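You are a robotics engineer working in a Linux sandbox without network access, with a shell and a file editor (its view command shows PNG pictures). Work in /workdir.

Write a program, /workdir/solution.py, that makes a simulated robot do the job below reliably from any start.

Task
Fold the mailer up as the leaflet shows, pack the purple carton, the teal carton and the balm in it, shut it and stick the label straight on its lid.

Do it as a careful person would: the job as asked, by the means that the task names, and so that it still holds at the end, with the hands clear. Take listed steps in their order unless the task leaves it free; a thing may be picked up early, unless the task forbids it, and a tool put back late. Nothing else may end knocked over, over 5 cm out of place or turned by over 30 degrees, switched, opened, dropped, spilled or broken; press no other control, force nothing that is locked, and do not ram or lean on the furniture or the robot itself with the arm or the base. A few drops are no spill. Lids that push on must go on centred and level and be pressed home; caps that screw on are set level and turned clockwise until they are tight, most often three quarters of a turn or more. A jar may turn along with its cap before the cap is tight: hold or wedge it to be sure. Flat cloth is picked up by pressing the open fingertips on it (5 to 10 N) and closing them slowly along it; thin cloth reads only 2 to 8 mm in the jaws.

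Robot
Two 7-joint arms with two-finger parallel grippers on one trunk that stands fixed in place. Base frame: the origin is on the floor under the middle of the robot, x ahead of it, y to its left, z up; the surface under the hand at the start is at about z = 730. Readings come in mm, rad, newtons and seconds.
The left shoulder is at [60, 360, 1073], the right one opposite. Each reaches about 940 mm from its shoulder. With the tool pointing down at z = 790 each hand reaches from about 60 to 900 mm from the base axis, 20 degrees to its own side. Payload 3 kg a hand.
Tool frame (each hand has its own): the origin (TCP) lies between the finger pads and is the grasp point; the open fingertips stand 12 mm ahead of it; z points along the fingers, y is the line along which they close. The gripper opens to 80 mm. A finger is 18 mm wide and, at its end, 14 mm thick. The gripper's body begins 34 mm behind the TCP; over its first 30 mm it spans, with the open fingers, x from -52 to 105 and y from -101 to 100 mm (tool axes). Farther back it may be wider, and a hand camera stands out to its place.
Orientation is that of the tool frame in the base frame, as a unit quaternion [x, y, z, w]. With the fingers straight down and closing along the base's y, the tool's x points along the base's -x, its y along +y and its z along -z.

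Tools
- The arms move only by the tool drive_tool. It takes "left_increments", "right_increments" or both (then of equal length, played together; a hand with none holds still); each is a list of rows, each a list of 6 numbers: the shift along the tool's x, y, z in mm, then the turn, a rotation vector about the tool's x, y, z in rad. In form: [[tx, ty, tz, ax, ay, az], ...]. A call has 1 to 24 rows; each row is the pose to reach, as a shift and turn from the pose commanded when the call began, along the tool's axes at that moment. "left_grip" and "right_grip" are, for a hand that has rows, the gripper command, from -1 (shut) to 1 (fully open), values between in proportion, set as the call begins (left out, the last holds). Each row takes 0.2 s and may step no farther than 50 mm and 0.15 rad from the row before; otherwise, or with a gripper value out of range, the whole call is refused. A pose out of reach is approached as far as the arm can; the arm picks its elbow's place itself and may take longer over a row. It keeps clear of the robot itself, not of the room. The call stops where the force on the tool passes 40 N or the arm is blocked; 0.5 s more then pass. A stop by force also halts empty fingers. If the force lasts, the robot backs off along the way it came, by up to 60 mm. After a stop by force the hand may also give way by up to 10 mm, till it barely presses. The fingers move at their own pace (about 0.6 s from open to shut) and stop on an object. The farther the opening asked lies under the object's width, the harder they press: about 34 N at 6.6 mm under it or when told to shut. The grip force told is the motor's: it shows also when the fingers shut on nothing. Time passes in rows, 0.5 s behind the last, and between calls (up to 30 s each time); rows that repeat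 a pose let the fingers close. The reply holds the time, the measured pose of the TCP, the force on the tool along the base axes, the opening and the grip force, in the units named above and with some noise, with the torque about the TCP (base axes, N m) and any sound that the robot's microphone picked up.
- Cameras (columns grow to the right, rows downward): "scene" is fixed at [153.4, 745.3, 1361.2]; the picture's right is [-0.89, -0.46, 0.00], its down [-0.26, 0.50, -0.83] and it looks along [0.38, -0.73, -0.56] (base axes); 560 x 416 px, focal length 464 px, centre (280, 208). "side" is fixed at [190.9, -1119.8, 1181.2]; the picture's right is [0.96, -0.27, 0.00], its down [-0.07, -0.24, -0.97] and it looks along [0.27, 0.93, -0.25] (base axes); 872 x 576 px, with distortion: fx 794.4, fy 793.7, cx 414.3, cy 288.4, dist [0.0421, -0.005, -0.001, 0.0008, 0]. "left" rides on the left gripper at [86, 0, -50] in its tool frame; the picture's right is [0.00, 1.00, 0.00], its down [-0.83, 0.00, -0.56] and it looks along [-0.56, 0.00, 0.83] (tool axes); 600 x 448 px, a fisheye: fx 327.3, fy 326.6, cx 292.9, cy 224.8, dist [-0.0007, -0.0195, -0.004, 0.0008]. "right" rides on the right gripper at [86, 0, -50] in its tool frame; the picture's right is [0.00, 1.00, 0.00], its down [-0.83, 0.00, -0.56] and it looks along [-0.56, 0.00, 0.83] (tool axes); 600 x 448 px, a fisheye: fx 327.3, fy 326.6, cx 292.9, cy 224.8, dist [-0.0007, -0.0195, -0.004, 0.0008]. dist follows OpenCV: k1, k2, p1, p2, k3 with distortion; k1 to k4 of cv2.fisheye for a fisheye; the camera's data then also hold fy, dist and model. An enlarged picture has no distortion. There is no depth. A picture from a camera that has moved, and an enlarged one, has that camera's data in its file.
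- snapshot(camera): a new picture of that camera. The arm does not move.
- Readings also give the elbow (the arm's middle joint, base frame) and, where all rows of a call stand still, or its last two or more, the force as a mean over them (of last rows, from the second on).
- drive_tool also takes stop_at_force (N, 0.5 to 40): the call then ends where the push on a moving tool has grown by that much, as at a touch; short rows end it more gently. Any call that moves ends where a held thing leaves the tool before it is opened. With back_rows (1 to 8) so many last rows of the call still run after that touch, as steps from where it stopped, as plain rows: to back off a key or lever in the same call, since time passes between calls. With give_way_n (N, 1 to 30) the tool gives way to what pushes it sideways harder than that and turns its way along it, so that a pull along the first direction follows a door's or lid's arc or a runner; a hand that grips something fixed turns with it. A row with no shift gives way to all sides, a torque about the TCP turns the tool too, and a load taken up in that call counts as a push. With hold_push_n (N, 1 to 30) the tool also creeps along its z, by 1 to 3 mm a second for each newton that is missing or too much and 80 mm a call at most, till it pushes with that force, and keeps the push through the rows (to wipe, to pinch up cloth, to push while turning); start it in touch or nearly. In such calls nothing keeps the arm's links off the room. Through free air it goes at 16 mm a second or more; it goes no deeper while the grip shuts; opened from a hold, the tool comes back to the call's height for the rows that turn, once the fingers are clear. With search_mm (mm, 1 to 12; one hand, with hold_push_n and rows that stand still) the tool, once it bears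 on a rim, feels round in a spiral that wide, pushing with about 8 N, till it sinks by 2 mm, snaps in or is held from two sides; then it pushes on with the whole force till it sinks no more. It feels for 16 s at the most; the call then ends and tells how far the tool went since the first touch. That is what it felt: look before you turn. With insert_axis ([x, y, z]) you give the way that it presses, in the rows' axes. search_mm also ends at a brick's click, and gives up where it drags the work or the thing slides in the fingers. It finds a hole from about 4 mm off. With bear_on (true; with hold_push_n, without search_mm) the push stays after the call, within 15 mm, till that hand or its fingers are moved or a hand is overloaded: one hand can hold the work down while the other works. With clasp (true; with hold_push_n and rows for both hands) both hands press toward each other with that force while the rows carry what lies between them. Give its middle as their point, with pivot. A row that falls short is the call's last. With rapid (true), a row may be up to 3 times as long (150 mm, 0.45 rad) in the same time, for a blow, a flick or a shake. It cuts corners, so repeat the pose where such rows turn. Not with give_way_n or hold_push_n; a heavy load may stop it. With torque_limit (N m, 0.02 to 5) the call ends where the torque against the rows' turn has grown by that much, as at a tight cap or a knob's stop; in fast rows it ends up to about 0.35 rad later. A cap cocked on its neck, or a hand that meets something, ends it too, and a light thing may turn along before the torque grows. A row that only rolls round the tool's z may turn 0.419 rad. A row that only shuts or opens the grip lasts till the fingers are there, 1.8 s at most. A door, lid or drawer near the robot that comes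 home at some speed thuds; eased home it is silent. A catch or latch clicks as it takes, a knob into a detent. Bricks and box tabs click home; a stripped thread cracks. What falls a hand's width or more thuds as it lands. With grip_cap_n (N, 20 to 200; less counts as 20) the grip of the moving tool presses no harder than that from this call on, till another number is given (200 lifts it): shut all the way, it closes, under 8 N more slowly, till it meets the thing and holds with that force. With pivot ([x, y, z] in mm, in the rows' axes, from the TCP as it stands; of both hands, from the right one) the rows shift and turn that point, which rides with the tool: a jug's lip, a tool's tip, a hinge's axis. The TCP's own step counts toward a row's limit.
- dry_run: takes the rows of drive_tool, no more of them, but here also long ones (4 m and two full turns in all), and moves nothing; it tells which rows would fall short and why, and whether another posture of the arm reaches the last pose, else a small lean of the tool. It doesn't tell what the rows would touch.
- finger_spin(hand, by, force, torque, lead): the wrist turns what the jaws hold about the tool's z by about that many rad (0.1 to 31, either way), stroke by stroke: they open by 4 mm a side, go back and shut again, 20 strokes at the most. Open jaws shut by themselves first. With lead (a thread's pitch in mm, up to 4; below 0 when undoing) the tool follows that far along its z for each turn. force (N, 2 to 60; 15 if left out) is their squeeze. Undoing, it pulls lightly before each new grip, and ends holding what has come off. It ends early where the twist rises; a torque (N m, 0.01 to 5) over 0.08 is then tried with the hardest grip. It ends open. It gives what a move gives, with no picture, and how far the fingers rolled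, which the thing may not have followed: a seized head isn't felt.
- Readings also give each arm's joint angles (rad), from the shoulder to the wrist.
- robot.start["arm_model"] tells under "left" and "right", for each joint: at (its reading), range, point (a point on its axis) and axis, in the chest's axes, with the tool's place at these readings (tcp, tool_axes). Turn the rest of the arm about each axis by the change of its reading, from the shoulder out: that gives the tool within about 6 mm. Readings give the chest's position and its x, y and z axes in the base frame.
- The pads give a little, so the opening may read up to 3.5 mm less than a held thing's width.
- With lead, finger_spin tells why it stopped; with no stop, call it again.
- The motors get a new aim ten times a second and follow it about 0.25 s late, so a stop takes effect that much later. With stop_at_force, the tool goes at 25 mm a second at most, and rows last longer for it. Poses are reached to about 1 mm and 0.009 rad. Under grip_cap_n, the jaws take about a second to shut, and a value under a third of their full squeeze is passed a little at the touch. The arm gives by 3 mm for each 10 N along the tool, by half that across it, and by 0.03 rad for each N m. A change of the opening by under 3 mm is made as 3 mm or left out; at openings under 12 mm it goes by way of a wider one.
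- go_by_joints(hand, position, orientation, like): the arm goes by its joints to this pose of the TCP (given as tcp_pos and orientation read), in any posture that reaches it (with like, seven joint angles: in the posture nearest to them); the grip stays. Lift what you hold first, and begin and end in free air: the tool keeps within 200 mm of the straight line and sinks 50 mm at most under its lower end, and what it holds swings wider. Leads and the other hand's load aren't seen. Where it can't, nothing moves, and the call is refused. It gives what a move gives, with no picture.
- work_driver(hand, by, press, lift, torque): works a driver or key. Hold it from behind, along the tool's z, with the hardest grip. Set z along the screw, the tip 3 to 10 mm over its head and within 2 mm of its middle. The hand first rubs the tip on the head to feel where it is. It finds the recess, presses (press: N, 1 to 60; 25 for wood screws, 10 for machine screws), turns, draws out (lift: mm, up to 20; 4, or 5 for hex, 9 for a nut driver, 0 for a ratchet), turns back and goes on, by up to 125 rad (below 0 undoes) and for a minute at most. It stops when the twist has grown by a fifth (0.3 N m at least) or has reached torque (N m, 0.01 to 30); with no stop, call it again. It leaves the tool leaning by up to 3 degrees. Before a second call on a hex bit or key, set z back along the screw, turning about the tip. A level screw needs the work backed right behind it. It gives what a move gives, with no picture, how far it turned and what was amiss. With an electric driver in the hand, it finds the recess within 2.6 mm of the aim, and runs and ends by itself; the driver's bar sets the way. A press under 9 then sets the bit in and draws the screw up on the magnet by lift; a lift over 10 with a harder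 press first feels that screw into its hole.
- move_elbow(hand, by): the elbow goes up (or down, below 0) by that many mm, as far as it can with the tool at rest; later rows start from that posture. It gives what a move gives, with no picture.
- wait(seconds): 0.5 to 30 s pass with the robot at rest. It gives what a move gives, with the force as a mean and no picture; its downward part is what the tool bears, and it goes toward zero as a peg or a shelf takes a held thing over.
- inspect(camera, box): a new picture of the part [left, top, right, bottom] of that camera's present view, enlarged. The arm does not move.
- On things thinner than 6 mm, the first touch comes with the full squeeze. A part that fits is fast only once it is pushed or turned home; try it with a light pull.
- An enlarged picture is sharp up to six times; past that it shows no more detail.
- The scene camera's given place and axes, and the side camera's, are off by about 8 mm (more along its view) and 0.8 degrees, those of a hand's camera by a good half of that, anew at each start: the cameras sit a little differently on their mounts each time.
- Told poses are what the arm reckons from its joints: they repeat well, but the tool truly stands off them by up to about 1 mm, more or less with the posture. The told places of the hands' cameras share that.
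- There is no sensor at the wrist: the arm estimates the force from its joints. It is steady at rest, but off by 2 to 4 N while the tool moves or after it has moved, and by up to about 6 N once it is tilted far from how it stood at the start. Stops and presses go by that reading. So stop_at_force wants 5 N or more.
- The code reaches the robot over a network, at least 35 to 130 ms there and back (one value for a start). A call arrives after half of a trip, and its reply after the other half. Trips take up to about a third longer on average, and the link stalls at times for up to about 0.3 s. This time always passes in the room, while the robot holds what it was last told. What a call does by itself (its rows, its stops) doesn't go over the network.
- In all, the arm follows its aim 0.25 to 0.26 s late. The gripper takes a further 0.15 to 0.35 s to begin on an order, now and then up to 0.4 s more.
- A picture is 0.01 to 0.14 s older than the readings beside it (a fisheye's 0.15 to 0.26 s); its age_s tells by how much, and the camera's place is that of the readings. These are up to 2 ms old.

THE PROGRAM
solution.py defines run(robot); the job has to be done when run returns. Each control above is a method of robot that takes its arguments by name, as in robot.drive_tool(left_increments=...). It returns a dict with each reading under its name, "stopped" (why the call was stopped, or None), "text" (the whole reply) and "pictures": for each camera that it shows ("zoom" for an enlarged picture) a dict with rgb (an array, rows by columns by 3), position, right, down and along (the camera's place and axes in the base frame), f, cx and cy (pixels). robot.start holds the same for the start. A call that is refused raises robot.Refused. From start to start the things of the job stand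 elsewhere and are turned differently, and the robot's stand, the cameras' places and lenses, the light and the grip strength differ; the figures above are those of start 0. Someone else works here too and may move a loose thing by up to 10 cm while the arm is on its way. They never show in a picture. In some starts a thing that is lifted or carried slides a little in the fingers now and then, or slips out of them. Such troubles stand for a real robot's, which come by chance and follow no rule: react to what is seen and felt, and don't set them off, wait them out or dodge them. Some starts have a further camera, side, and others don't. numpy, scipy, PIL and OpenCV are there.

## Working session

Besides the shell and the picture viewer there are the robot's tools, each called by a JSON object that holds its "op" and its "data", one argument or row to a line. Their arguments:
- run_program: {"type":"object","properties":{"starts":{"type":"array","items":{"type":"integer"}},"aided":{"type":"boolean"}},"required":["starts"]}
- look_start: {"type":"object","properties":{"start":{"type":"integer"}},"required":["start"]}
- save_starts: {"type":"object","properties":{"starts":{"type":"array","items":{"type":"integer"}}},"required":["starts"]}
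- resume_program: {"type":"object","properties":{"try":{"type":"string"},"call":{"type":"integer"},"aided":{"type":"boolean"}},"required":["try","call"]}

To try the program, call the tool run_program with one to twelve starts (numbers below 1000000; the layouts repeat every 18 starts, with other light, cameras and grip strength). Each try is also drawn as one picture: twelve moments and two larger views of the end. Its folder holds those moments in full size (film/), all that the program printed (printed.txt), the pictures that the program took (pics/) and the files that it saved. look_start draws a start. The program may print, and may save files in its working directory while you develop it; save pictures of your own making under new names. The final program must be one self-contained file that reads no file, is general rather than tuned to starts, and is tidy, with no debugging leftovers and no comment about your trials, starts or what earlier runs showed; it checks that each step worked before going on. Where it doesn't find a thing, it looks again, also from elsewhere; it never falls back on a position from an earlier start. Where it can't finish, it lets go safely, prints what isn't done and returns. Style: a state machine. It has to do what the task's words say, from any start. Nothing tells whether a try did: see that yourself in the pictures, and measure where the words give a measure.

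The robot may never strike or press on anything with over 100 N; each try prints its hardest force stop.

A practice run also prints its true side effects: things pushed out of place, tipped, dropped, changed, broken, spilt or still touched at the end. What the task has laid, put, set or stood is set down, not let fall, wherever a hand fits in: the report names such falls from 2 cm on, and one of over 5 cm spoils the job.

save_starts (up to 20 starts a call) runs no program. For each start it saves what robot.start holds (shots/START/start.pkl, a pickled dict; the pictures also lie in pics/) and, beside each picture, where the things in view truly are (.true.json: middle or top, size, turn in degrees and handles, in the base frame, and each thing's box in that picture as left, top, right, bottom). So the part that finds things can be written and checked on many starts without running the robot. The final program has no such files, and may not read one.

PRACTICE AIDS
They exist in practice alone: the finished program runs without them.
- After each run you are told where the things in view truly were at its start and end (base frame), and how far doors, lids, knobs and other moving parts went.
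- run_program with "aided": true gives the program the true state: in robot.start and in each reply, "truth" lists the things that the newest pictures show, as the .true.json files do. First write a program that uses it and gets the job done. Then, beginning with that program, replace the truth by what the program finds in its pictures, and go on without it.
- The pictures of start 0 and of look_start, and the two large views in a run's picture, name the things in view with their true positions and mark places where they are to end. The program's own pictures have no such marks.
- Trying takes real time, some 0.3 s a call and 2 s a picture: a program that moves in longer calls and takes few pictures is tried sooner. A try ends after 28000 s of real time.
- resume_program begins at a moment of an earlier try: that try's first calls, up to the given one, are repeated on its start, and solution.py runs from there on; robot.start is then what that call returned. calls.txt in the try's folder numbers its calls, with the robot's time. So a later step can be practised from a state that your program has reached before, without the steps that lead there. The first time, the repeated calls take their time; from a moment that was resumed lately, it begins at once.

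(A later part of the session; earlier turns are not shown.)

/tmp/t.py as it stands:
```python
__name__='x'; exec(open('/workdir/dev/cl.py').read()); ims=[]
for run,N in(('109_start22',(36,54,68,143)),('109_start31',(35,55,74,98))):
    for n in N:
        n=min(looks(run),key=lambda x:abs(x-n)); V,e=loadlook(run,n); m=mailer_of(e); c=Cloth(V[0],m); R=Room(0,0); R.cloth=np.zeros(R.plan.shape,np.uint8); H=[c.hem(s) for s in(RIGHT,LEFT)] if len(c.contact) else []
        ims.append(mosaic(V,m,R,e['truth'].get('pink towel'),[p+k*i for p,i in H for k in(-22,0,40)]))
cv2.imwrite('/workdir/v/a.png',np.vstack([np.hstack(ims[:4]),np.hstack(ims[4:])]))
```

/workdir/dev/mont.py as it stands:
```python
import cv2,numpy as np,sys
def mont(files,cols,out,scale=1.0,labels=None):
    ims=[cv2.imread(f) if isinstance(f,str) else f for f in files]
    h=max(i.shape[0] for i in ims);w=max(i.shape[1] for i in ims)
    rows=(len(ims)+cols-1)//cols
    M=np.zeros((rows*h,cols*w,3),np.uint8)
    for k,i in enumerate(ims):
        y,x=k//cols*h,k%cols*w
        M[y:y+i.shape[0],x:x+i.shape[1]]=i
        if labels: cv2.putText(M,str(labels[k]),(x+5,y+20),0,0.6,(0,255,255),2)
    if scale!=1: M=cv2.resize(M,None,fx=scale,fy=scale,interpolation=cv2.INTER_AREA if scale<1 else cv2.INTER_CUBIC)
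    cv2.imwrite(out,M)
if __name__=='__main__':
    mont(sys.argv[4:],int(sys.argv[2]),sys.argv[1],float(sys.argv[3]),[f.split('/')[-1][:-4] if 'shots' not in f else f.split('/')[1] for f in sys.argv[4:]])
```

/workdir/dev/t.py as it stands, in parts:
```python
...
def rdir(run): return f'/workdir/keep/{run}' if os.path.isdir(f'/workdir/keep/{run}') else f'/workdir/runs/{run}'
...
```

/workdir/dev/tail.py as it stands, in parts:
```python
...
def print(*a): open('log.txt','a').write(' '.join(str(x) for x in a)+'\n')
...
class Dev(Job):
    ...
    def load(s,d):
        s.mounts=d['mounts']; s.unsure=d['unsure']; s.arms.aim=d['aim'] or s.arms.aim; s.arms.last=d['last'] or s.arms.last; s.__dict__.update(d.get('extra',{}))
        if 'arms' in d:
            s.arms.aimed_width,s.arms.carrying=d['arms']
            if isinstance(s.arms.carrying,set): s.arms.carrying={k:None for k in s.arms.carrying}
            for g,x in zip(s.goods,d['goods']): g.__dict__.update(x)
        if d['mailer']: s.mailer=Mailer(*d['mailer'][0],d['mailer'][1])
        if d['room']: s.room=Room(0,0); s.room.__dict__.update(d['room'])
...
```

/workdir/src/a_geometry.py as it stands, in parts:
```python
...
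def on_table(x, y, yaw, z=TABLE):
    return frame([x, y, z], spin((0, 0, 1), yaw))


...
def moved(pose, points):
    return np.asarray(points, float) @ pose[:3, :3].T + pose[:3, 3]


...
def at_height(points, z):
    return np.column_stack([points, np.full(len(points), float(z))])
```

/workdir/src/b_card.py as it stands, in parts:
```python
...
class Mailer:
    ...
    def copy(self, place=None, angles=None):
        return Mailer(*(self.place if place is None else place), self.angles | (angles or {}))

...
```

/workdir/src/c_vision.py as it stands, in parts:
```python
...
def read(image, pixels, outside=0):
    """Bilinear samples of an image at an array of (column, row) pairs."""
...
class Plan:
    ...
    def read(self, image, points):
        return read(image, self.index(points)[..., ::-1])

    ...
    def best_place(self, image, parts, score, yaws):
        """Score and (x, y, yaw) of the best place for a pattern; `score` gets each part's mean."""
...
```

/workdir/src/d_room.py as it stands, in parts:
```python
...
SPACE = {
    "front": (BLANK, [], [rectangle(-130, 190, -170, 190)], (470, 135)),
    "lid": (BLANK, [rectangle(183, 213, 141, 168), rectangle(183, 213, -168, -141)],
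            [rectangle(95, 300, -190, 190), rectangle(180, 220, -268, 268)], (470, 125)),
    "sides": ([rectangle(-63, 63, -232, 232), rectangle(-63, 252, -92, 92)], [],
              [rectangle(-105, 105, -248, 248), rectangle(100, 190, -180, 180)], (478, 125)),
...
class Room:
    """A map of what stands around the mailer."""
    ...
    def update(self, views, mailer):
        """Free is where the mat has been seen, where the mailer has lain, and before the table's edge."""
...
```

```bash
cd /workdir && cat dev/t.py; cat dev/tail.py
```

```text
import glob,pickle,sys,time
sys.path.insert(0,'/workdir/dev')
for _f in sorted(glob.glob('/workdir/src/*.py')): exec(compile(open(_f).read(),_f,'exec'))
from mont import mont
np.set_printoptions(suppress=True,linewidth=200,precision=1)
def survey(s,which=range(8)):
    D=pickle.load(open(f'/workdir/data/s{s}.pkl','rb')); mounts={1:np.zeros(6),-1:np.zeros(6)}
    V=[]; gains={}
    for i in which:
        d=D[i]; side=1 if d['hand']=='left' else -1; o=D[i^1]
        V.append(View(d['pic'],side,{side:(d['pose'],80),-side:(o['pose'],80)},mounts,gains))
    tr={}
    for d in D: tr.update(d['truth'])
    return V,tr
def draw(view,mailer=None,k=1):
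    im=np.clip(view.rgb[:,:,::-1],0,255).astype(np.uint8).copy()
    im[view.clear<.5]//=2
    im[(view.clear<.5),0]+=40
    im=cv2.resize(im,None,fx=k,fy=k,interpolation=cv2.INTER_CUBIC)
    if mailer:
        names,points,normals,offset,found=rim_matches(view,mailer,2)
        for p,f in zip(view.project(points),found):
            cv2.circle(im,tuple(int(x) for x in (p+.5)*k),1,(0,255,0) if f else (255,0,0),-1)
    return im
import json,os
from PIL import Image
def rdir(run): return f'/workdir/keep/{run}' if os.path.isdir(f'/workdir/keep/{run}') else f'/workdir/runs/{run}'
def picfiles(run):
    return sorted(glob.glob(f'{rdir(run)}/pics/*.png'),key=lambda f:int(os.path.basename(f).split('_')[0]))
def looks(run): return sorted(int(f.split('_')[-1][:-4]) for f in glob.glob(f'{rdir(run)}/look_*.pkl'))
def picmap(run):
    calls=[int(l.split()[0]) for l in open(f'{rdir(run)}/calls.txt') if 'snapshot' in l or 'inspect' in l]
    F=[f for f in picfiles(run) if not os.path.basename(f).startswith('000')]
    off=int(os.environ.get('OFF',0)); return dict(zip([c-off for c in calls[::-1]],F[::-1]))
GAINS={}
def loadlook(run,n,mounts=None):
    if run not in GAINS: GAINS[run]={}; loadlook(run,looks(run)[0])
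    d=pickle.load(open(f'{rdir(run)}/look_{n}.pkl','rb')); V=[]; P=picmap(run)
    for i,s in enumerate(d['sides']):
        f=P[n-len(d['sides'])+1+i]; j=json.load(open(f[:-3]+'json')); j['rgb']=np.array(Image.open(f).convert('RGB'))
        V.append(View(j,s,d['hands'],mounts or d['mounts'],GAINS[run])); V[-1].file=f
    return V,d
def mailer_of(d): return Mailer(*d['mailer'][0],d['mailer'][1])

def startviews(s):
    D=pickle.load(open(f'/workdir/shots/{s}/start.pkl','rb')); mounts={1:np.zeros(6),-1:np.zeros(6)}; gains={}
    hands={k:(frame(D[h+'_tcp_pos'],Rotation.from_quat(D[h+'_orientation']).as_matrix()),80) for k,h in HAND.items()}; tr={}
    for f in glob.glob(f'/workdir/shots/{s}/pics/*.true.json'):
        j=json.load(open(f)); tr.update({t['name']:t for t in (j if isinstance(j,list) else j['things'])})
    return [View(D['pictures'][h],k,hands,mounts,gains) for k,h in HAND.items()],tr,gains

def topdown(view,pose,u0,u1,v0,v1,k=2,z=3,outline=True):
    "picture of the plane z in a frame: right = -v, up = +u"
    U,Vv=np.meshgrid(np.arange(u1,u0,-1/k),np.arange(v1,v0,-1/k),indexing='ij')
    px=view.project(moved(pose,np.dstack([U,Vv,np.full(U.shape,z)])))
    im=np.clip(read(view.rgb,px)*(0.4+0.6*read(view.clear,px))[...,None],0,255).astype(np.uint8)[:,:,::-1].copy()
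    if outline:
        for p in PANELS.values():
            cv2.polylines(im,[np.array([((v1-v)*k,(u1-u)*k) for u,v in p.outline]).astype(np.int32)],True,(255,255,0),1)
    return im

_CAM=frame([86,0,-50],np.column_stack([(0,1,0),unit(np.array([-0.83,0,-0.56])),unit(np.array([-0.56,0,0.83]))]))
def rawpic(run,n):
    f=picmap(run)[n]; j=json.load(open(f[:-3]+'json')); j['rgb']=np.array(Image.open(f).convert('RGB')); j['side']=1 if 'left' in f else -1
    j['tool']=frame(j['position'],np.column_stack([j[k] for k in('right','down','along')]))@inv(_CAM); return j
def rawviews(run,ns,mounts,gains,widths={1:80,-1:80}):
    J=[rawpic(run,n) for n in ns]; hands={j['side']:(j['tool'],widths[j['side']]) for j in J}
    return [View(j,j['side'],hands,mounts,gains) for j in J]
def rawsurvey(run):
    mounts={1:np.zeros(6),-1:np.zeros(6)}; gains={}; N=sorted(picmap(run))[:8]
    V=sum((rawviews(run,N[i:i+2],mounts,gains) for i in (0,2,4,6)),[])
    m=Fit(V[:4],find_blank(V[:4]),calibrate=True).mailer
    fit=Fit(V,m,calibrate=True,reaches=(10,7,5,3,3,2,2)); edge=find_table_edge(V); label=find_label(V,Plan(edge,900,-500,700,4))
    R=Room(edge,label); R.update(V,fit.mailer)
    return V,fit,R


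# ================= practice harness
import pickle,time,inspect,traceback
np.set_printoptions(suppress=True,linewidth=220,formatter={'float_kind':lambda x:'%.1f'%x})
_T0=time.time()
def print(*a): open('log.txt','a').write(' '.join(str(x) for x in a)+'\n')
def detail(*a): open('moves.txt','a').write(' '.join(str(x) for x in a)+'\n')
TN={'front':'front wall','back':'back wall','lid':'lid','tuck':'tuck flap'}; SH={'front':'F','back':'B','lid':'L','tuck':'T'}
for _s in HAND:
    for _e in WALL: TN['ear',_s,_e]=f'{HAND[_s]} {WALL[_e]} ear'; SH['ear',_s,_e]=HAND[_s][0]+WALL[_e][0]+'e'
    for _k,_n in(('wing','lid wing'),('outer','outer wall'),('top','wall top'),('inner','inner wall')): TN[_k,_s]=f'{HAND[_s]} {_n}'; SH[_k,_s]=HAND[_s][0]+_k[0]
KNOWN=['t','chest position','chest axes']+[h+x for h in HAND.values() for x in ('_tcp_pos','_orientation','_ft_force','_wrist_torque','_gripper_width','_gripper_force','_joint angles','_elbow'," joints allow a turn about the tool's z of")]
class Spy:
    def __init__(s,r,n): s.r=r; s.start=r.start; s.Refused=r.Refused; s.n=n; s.tr={}; s.when={}; s.t=r.start['t']; s.job=None; s.pics=[]
    def __getattr__(s,k):
        def f(**a):
            r=getattr(s.r,k)(**a); s.n+=1; s.t=r.get('t',s.t)
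            if k in('snapshot','inspect'):
                for t in r.get('truth',[]): s.tr[t['name']]=t; s.when[t['name']]=s.n
            elif k=='dry_run': detail(s.n,'%.0f'%s.t,'dry',r['text'][:120])
            elif s.job:
                fr=[x for x in inspect.stack(0) if x.lineno>JOB0 and x.lineno<JOB1 and x.function not in('hover','<lambda>','pinch','step','run')]
                I=inv(s.job.mailer.pose) if s.job.mailer else np.eye(4); o=''
                for h in HAND:
                    if HAND[h]+'_increments' in a or a.get('hand')==HAND[h]:
                        P=frame(r[HAND[h]+'_tcp_pos'],Rotation.from_quat(r[HAND[h]+'_orientation']).as_matrix())
                        o+=f" {HAND[h][0].upper()}{np.round(moved(I@P,TIP)).astype(int)} F{np.round(I[:3,:3]@r[HAND[h]+'_ft_force']).astype(int)} w{r[HAND[h]+'_gripper_width']:.1f}"; q=r[HAND[h]+'_joint angles']
                        if max(abs(q[0]),abs(q[2]))>1.9 or k=='go_by_joints': o+=f' q{[round(x,2) for x in q]}'
                txt=[l[:160] for l in r['text'].split('\n') if l.split(':')[0] not in KNOWN and 'stops so far' not in l and 'ruth' not in l and 'mean force' not in l and l.strip()]
                detail(s.n,'%.0f'%s.t,fr[0].function if fr else '',fr[0].lineno-JOB0 if fr else 0,re.sub(r'\s+',' ',o).replace('[ ','['),*txt)
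                if txt and k!='wait' and(r['stopped'] or 'heard' in r['text'] or 'reach' in r['text'] or 'leant' in r['text']): print('   !',s.n,fr[0].function if fr else '',fr[0].lineno-JOB0 if fr else 0,*txt)
            return r
        return f
class Dev(Job):
    KEEP=('mounts','unsure')
    def save(s,state):
        d=dict(state=state,n=s.robot.n,mounts=s.mounts,unsure=s.unsure,aim=s.arms.aim,arms=(s.arms.aimed_width,s.arms.carrying),goods=[{k:v for k,v in g.__dict__.items() if k!='likeness'} for g in s.goods],mailer=s.mailer and (s.mailer.place,s.mailer.angles),room=s.room and {k:v for k,v in s.room.__dict__.items() if k!='plan'},last={k:v for k,v in s.arms.last.items() if k not in('pictures','truth')},
               extra={k:v for k,v in s.__dict__.items() if k not in('robot','arms','mounts','unsure','mailer','room','goods','views','in_hand')})
        pickle.dump(d,open(f'state_{s.robot.n}.pkl','wb'))
    def load(s,d):
        s.mounts=d['mounts']; s.unsure=d['unsure']; s.arms.aim=d['aim'] or s.arms.aim; s.arms.last=d['last'] or s.arms.last; s.__dict__.update(d.get('extra',{}))
        if 'arms' in d:
            s.arms.aimed_width,s.arms.carrying=d['arms']
            if isinstance(s.arms.carrying,set): s.arms.carrying={k:None for k in s.arms.carrying}
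            for g,x in zip(s.goods,d['goods']): g.__dict__.update(x)
        if d['mailer']: s.mailer=Mailer(*d['mailer'][0],d['mailer'][1])
        if d['room']: s.room=Room(0,0); s.room.__dict__.update(d['room'])
    def shot(s):
        for c in('scene','side'):
            try: s.robot.snapshot(camera=c)
            except s.robot.Refused: pass
    def step(s,state):
        if STOP and state[:len(STOP)]==STOP: return None
        s.save(state); print(f'[{s.robot.n} {s.robot.t:.0f}s/{time.time()-_T0:.0f}]',*state)
        try: return Job.step(s,state)
        except Trouble: s.shot(); print('   shot',s.robot.n); raise
    def pictures(s,sides=(LEFT,RIGHT)):
        V=Job.pictures(s,sides); n=s.robot.n
        pickle.dump(dict(sides=sides,hands={k:(s.arms.pose(k),s.arms.width(k)) for k in HAND},mounts=s.mounts,unsure=s.unsure,mailer=s.mailer and (s.mailer.place,s.mailer.angles),truth={k:v for k,v in s.robot.tr.items() if s.robot.when[k]>n-len(sides)}),open(f'look_{n}.pkl','wb'))
        return V
    def report(s,tag,fit):
        tr=s.robot.tr; m=fit.mailer; o=f'   {tag} {s.robot.n} {m.place} s{fit.share:.2f} d{fit.doubt:.1f}'
        if 'mailer' in tr:
            t=tr['mailer']; e=m.place-[*t['centre'][:2],t['yaw']+90]; e[2]=wrap(e[2]); o+=f' err{e}'+(f" TILT{t['tilt']}" if t.get('tilt') else '')
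        for k,a in m.angles.items():
            n='mailer '+TN[k]; t=tr[n]['now'] if n in tr and s.robot.when[n]>s.robot.n-2 else None
            if (abs(a)>3 or abs(t or 0)>3) and (k in s.fresh or t is not None and abs(a-t)>7): o+=f' {SH[k]}={a:.0f}'+(f'/{t:.0f}' if t is not None else '')
        print(re.sub(r'(?<=\S) +',' ',o).replace('[ ','['))
    def locate(s,views):
        s.fresh={k for c in s.unsure for k in c[0]}; fit=Job.locate(s,views); s.report('see',fit); return fit
    def survey(s):
        r=Job.survey(s); tr=s.robot.tr
        print('   edge %.1f'%s.room.edge,'label',s.room.label,'blank',s.mailer.place,tr.get('mailer',{}).get('centre'),tr.get('mailer',{}).get('yaw',0)+90,s.mounts[1],s.mounts[-1]); return r
    def packed(s,g):
        r=Job.packed(s,g); t=s.robot.tr.get(g.name)
        print('   packed',g.name,tuple(p[:,1][[p[:,1].argmin(),p[:,1].argmax()]] for p in r),t and (moved(inv(s.mailer.pose),t['centre']),t['yaw'],t['tilt'])); return r
    def grasp(s,g):
        t=s.robot.tr.get(g.name)
        if t: detail('   grasp',g.name,g.top,g.place-[*t['centre'][:2],t['yaw']],t['centre'])
        r=Job.grasp(s,g); d=inv(across(g))@r[0]
        if r[1] or apart(r[0],across(g))[0]>.1 or apart(r[0],across(g))[1]>.1: print('   special grasp',np.degrees(Rotation.from_matrix(d[:3,:3]).as_euler('ZYX')),moved(d,TIP)-TIP,'overlap %.0f'%r[1])
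        return r
    def stuck_label(s):
        p,ok=Job.stuck_label(s); print('   stuck',ok,moved(inv(s.mailer.pose),[*p[:2],0])[:2],'%.1f'%wrap(p[2]-s.mailer.place[2])); return p,ok
    def tt(s,tag,*names,cam='scene'):
        s.robot.snapshot(camera=cam); tr=s.robot.tr; t=tr['mailer']
        print('  ',tag,s.robot.n,moved(inv(s.mailer.pose),t['centre']),'yaw',t['yaw']+90,'tilt',t['tilt'],*[f"{SH[k]}={tr.get('mailer '+TN[k],{}).get('now')}" for k in names],*[(s.mailer.pose[:3,:3].T@s.arms.force(h)).astype(int) for h in HAND],s.arms.last['left_gripper_force'])
def run(robot):
    d=pickle.load(open(RESUME,'rb')) if RESUME else None
    spy=Spy(robot,d['n'] if d else 0); job=Dev(spy); spy.job=job
    try:
        if d: job.load(d)
        job.run(STATE or (d['state'] if d else ('survey',)))
    except Exception: print(traceback.format_exc())
    job.save(None); job.shot(); t=spy.tr.get('label')
    if t and job.mailer and t['centre'][2]<802: print('   label',moved(inv(job.mailer.pose),t['centre']),'turn',wrap(t['yaw']+90-job.mailer.place[2]),t.get('tilt'),t.get('foot_top_z'))
    tw=[[v['centre'] for v in t if 'towel' in v['name']] for t in(robot.start.get('truth',[]),spy.tr.values())]; print('   towel',*tw)
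    print(f'END [{spy.n} {spy.t:.0f}s/{time.time()-_T0:.0f}]')
def _lc(s):
    c=Job.see_cloth(s); print('   cloth',s.robot.n,len(c.contact),c.middle,s.robot.tr.get('pink towel',{}).get('centre')); return c
Dev.see_cloth=_lc
_fr=fit_rectangle
def fit_rectangle(*a,**k):
    r=_fr(*a,**k); detail('   rect',r[0],'%.2f'%r[1]); return r
```

```bash
cd /workdir && cat > dev/roomplot.py <<'EOF'
"roomplot.py run:n ... : the room map of a saved state with the stations"
exec(open('/workdir/dev/t.py').read())
def loadroom(run,n):
    d=pickle.load(open(f'{rdir(run)}/state_{n}.pkl','rb')); R=Room(0,0); R.__dict__.update(d['room']); return R,d
def plot(R,parts=('lid',),k=5,tr=None):
    taken=(R.things>=1)
    im=np.zeros((*R.plan.shape,3),np.uint8); im[R.mat]=(60,110,60); im[R.lain&~R.mat]=(90,90,30); im[taken]=(150,150,150); im[R.cloth>0]=(180,100,255)
    im=cv2.resize(im,None,fx=k,fy=k,interpolation=0); p0=R.plan.points[0,0]
    def px(p): return (((np.asarray(p)[...,:2]-p0)/R.plan.cell+.5)*k)[...,::-1].astype(np.int32)
    for part in parts:
        pl=R.best_place(part); T=on_table(*pl); table,tips,hands,_=SPACE[part]
        for sh,c in ((table,(255,255,0)),(tips,(0,0,255)),(hands,(0,255,255))):
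            for o in sh: cv2.polylines(im,[px(moved(T,at_height(np.asarray(o),0)))],True,c,1)
    return im[30*k:170*k,40*k:230*k][::-1,::-1].copy()
if __name__=='__main__':
    ims=[];L=[]
    for a in sys.argv[1:]:
        run,n=a.split(':'); R,d=loadroom(run,n); print(run,n,[R.best_place(p) for p in SPACE]); ims.append(plot(R)); L.append(a)
    mont(ims,2,'v/a.png',1,L)
EOF
python dev/roomplot.py 142_start1075:19 142_start1075:200 142_start283:19 142_start283:$(ls runs/142_start283/state_* | sed 's/.*_//;s/.pkl//' | sort -n | sed -n 9p)
```

```text
142_start1075 19 [array([465., 180.,   0.]), array([465., 210.,   0.]), array([475., 185.,   0.]), array([460., 150.,   0.])]
142_start1075 200 [array([455., 165.,   0.]), array([455., 155.,   0.]), array([445., 170.,   0.]), array([460., 145.,   0.])]
142_start283 19 [array([465., 185.,   0.]), array([460., 210.,   0.]), array([475., 185.,   0.]), array([460., 150.,   0.])]
142_start283 133 [array([465., 180.,   0.]), array([460., 205.,   0.]), array([470., 185.,   0.]), array([460., 150.,   0.])]
```

View /workdir/v/a.png

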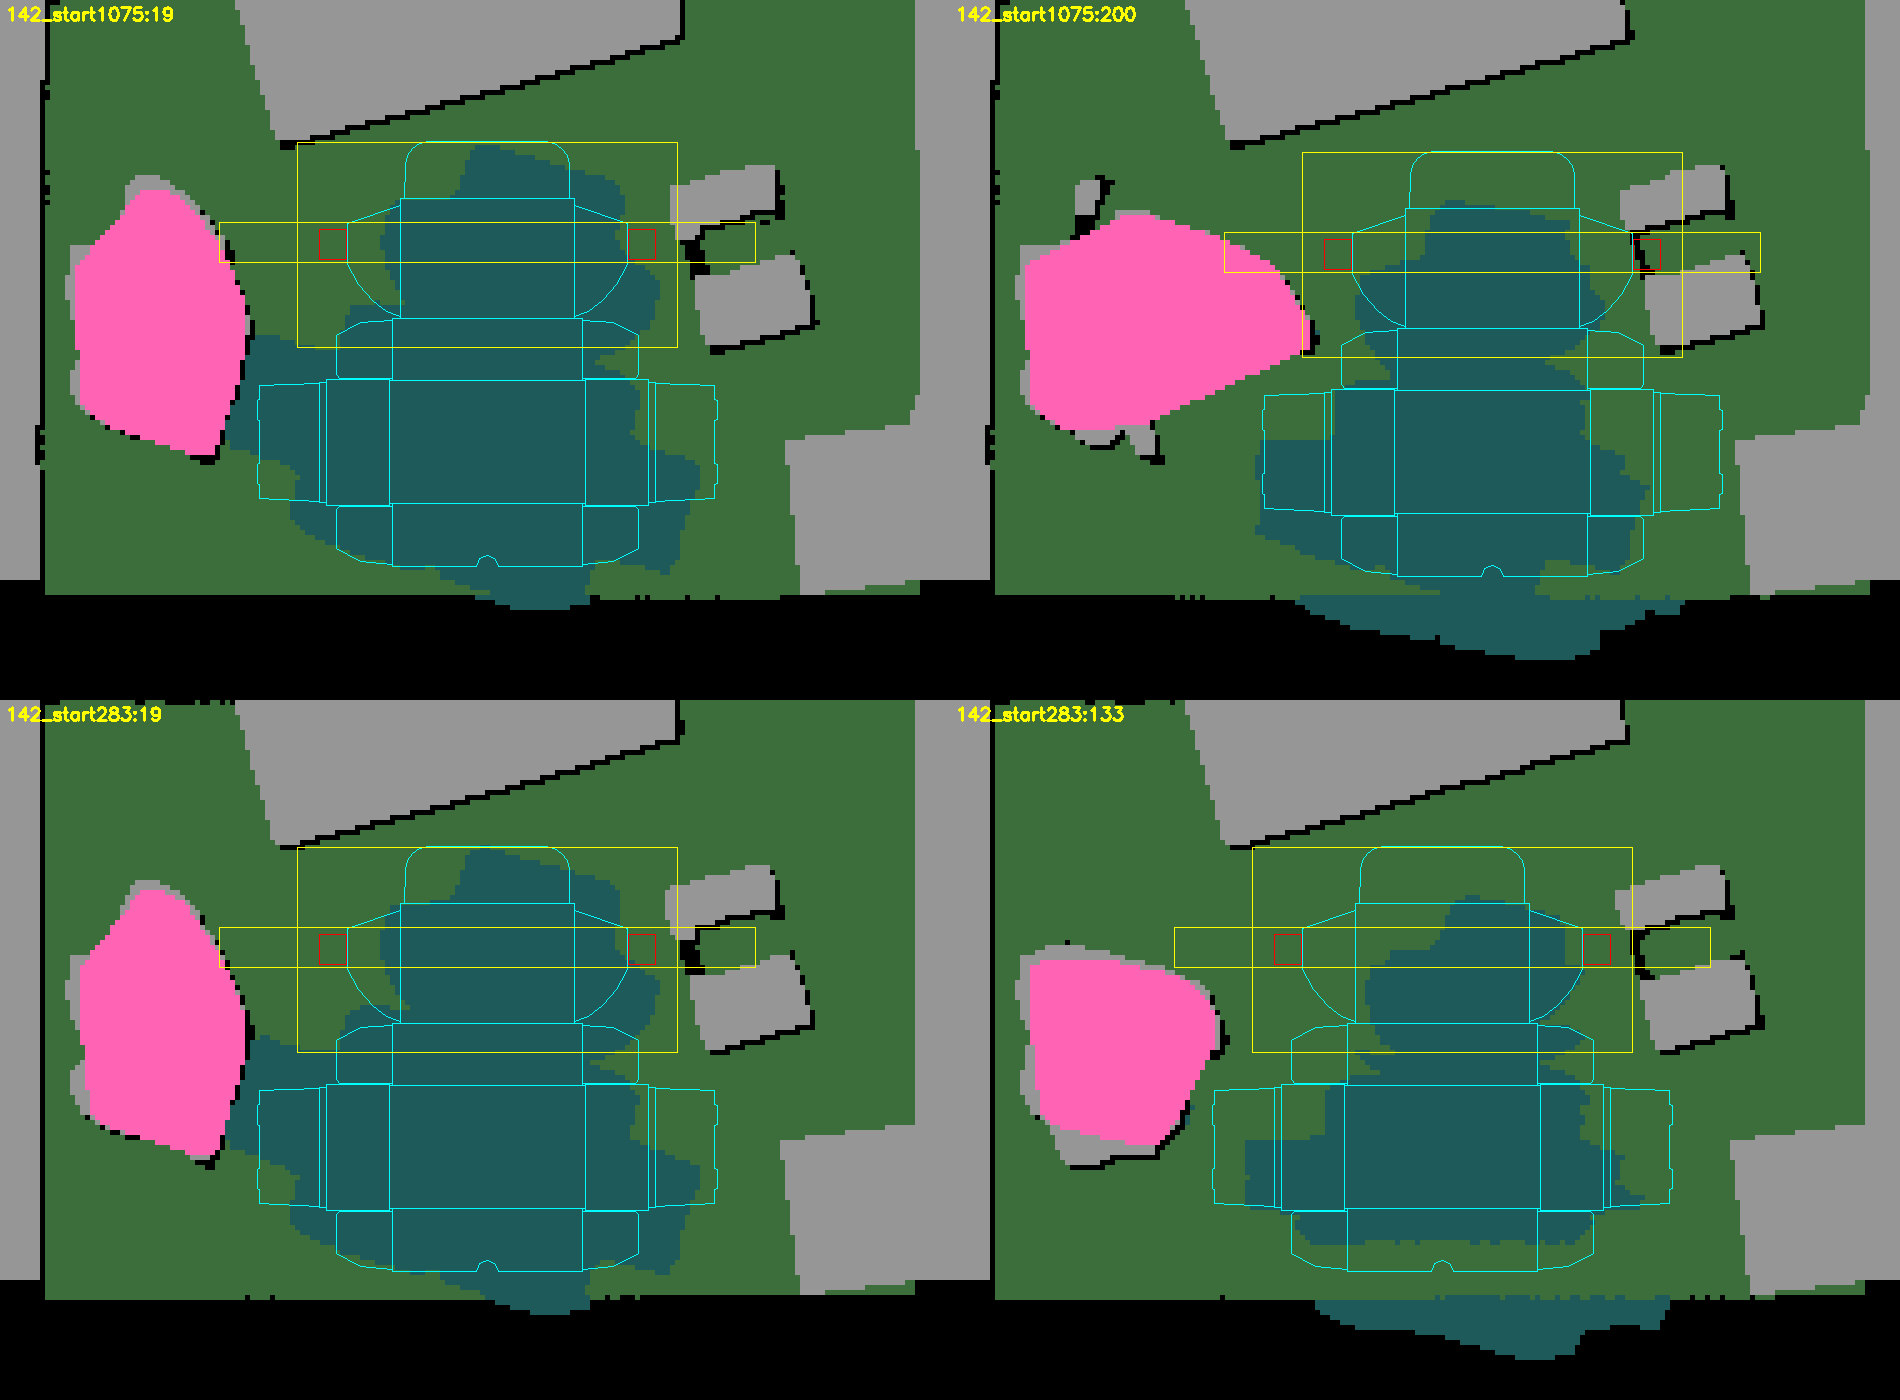

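```bash
cd /workdir && grep -n "class Plan" -A70 src/c_vision.py | head -110; grep -n "GREEN\|PINK\b" src/*.py | head -20; ls runs | wc -l; ls keep | head -50; df -h . | tail -1
```

```text
272:class Plan:
273-    """A grid over the table; rows run along x and columns along y."""
274-
275-    def __init__(self, x0, x1, y0, y1, cell):
276-        self.origin, self.cell = np.array([x0, y0], float), cell
277-        self.points = np.stack(np.meshgrid(np.arange(x0, x1, cell), np.arange(y0, y1, cell), indexing="ij"), -1)
278-        self.shape = self.points.shape[:2]
279-
280-    def index(self, points):
281-        return (np.asarray(points)[..., :2] - self.origin) / self.cell
282-
283-    def level(self, z):
284-        return np.dstack([self.points, np.full(self.shape, z)])
285-
286-    def paint(self, polygons):
287-        mask = np.zeros(self.shape, np.uint8)
288-        for polygon in polygons:
289-            cv2.fillPoly(mask, [np.round(self.index(polygon)[:, ::-1] * 8).astype(np.int32)], 1, shift=3)
290-        return mask
291-
292-    def under(self, mailer):
293-        frames = mailer.frames()
294-        return self.paint([moved(frames[name], at_height(panel.outline, 0)) for name, panel in PANELS.items()])
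295-
296-    def gap(self, mask):
297-        """How far each cell is from a mask."""
298-        return cv2.distanceTransform(1 - mask, cv2.DIST_L2, 5) * self.cell
299-
300-    def read(self, image, points):
301-        return read(image, self.index(points)[..., ::-1])
302-
303-    def tally(self, views, z, feature):
304-        """The sum of a feature over the views that see each cell at height z, and their number."""
305-        total, seen = np.zeros(self.shape, np.float32), np.zeros(self.shape, np.float32)
306-        for view in views:
307-            pixels = view.project(self.level(z))
308-            visible = view.sees(pixels)
309-            total += read(feature(view).astype(np.float32), pixels) * visible
310-            seen += visible
311-        return total, seen
312-
313-    def from_above(self, views, z, feature):
314-        total, seen = self.tally(views, z, feature)
315-        return total / np.maximum(seen, 1)
316-
317-    def stamp(self, polygons, yaw):
318-        """Polygons turned by yaw, as a kernel with their origin in its middle."""
319-        reach = self.cell * (max(np.linalg.norm(p, axis=1).max() for p in polygons) // self.cell + 2)
320-        around = Plan(-reach, reach + 1, -reach, reach + 1, self.cell)
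321-        return around.paint([np.array(p) @ spin((0, 0, 1), yaw)[:2, :2].T for p in polygons]).astype(np.float32)
322-
323-    @staticmethod
324-    def sweep(image, kernel, outside=0):
325-        """The sum of an image under a kernel, for the kernel's middle on each cell."""
326-        return cv2.filter2D(image - outside, -1, kernel, borderType=cv2.BORDER_CONSTANT) + outside * kernel.sum()
327-
328-    def best_place(self, image, parts, score, yaws):
329-        """Score and (x, y, yaw) of the best place for a pattern; `score` gets each part's mean."""
330-        best = (-np.inf,)
331-        for yaw in yaws:
332-            kernels = [self.stamp(part, yaw) for part in parts]
333-            scores = score(*(self.sweep(image, k / k.sum()) for k in kernels))
334-            cell = np.unravel_index(scores.argmax(), self.shape)
335-            best = max(best, (scores[cell], *self.points[cell], yaw))
336-        return best[0], np.array(best[1:], float)
337-
338-
339-def find_blank(views):
340-    """A rough place of the flat blank, by sliding its shape over the pink seen from above."""
341-    plan = Plan(100, 1000, -400, 750, 5)
342-    pink = plan.from_above(views, TABLE + CARD, lambda view: np.where(view.chroma > PINK, 1, -1))
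src/c_vision.py:5:PINK, GREEN = 0.065, -0.05  # the limits that tell them from the rest
src/c_vision.py:69:        mat = self.rgb[(self.chroma < GREEN) & (self.clear > 0)]
src/c_vision.py:107:        return np.median(read(self.chroma, self.project(moved(pose, tips))), 1).max() > 2 * PINK
src/c_vision.py:172:        return (inner > PINK) & (outer < np.minimum(PINK, inner - 0.08)) & view.sees(at)
src/c_vision.py:243:    pinks = [np.where(view.chroma > PINK, 1 - view.hull(cloth), -1) * view.clear for view in views]
src/c_vision.py:265:            pink = np.where(view.chroma > PINK, 1, -1).astype(np.float32) * view.clear
src/c_vision.py:342:    pink = plan.from_above(views, TABLE + CARD, lambda view: np.where(view.chroma > PINK, 1, -1))
src/c_vision.py:410:            on_mat = np.mean(sample(view.chroma, along_outline(self.outline(6), 5)[0]) < GREEN) > 0.55
src/c_vision.py:466:    green, _ = plan.tally(views, TABLE, lambda view: (view.chroma < GREEN) & (view.tone.mean(2) > -0.7))
src/d_room.py:47:        pink = self.plan.from_above([view], z, lambda _: (view.chroma > PINK) * (1 - view.silhouette(self.blank)))
src/d_room.py:87:        green, seen = plan.tally(views, TABLE, lambda view: view.chroma < GREEN)
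src/d_room.py:88:        pink, _ = plan.tally(views, TABLE, lambda view: view.chroma > 2 * PINK)
304
080_start10
080_start11
080_start4
080_start9
089_start12
089_start13
089_start15
089_start2
089_start4
089_start5
089_start7
089_start8
097_start10
097_start16
097_start5
097_start8
105_start11
105_start13
105_start4
109_start22
109_start29
109_start31
/dev/vda        252G   14G   68G  17% /
```

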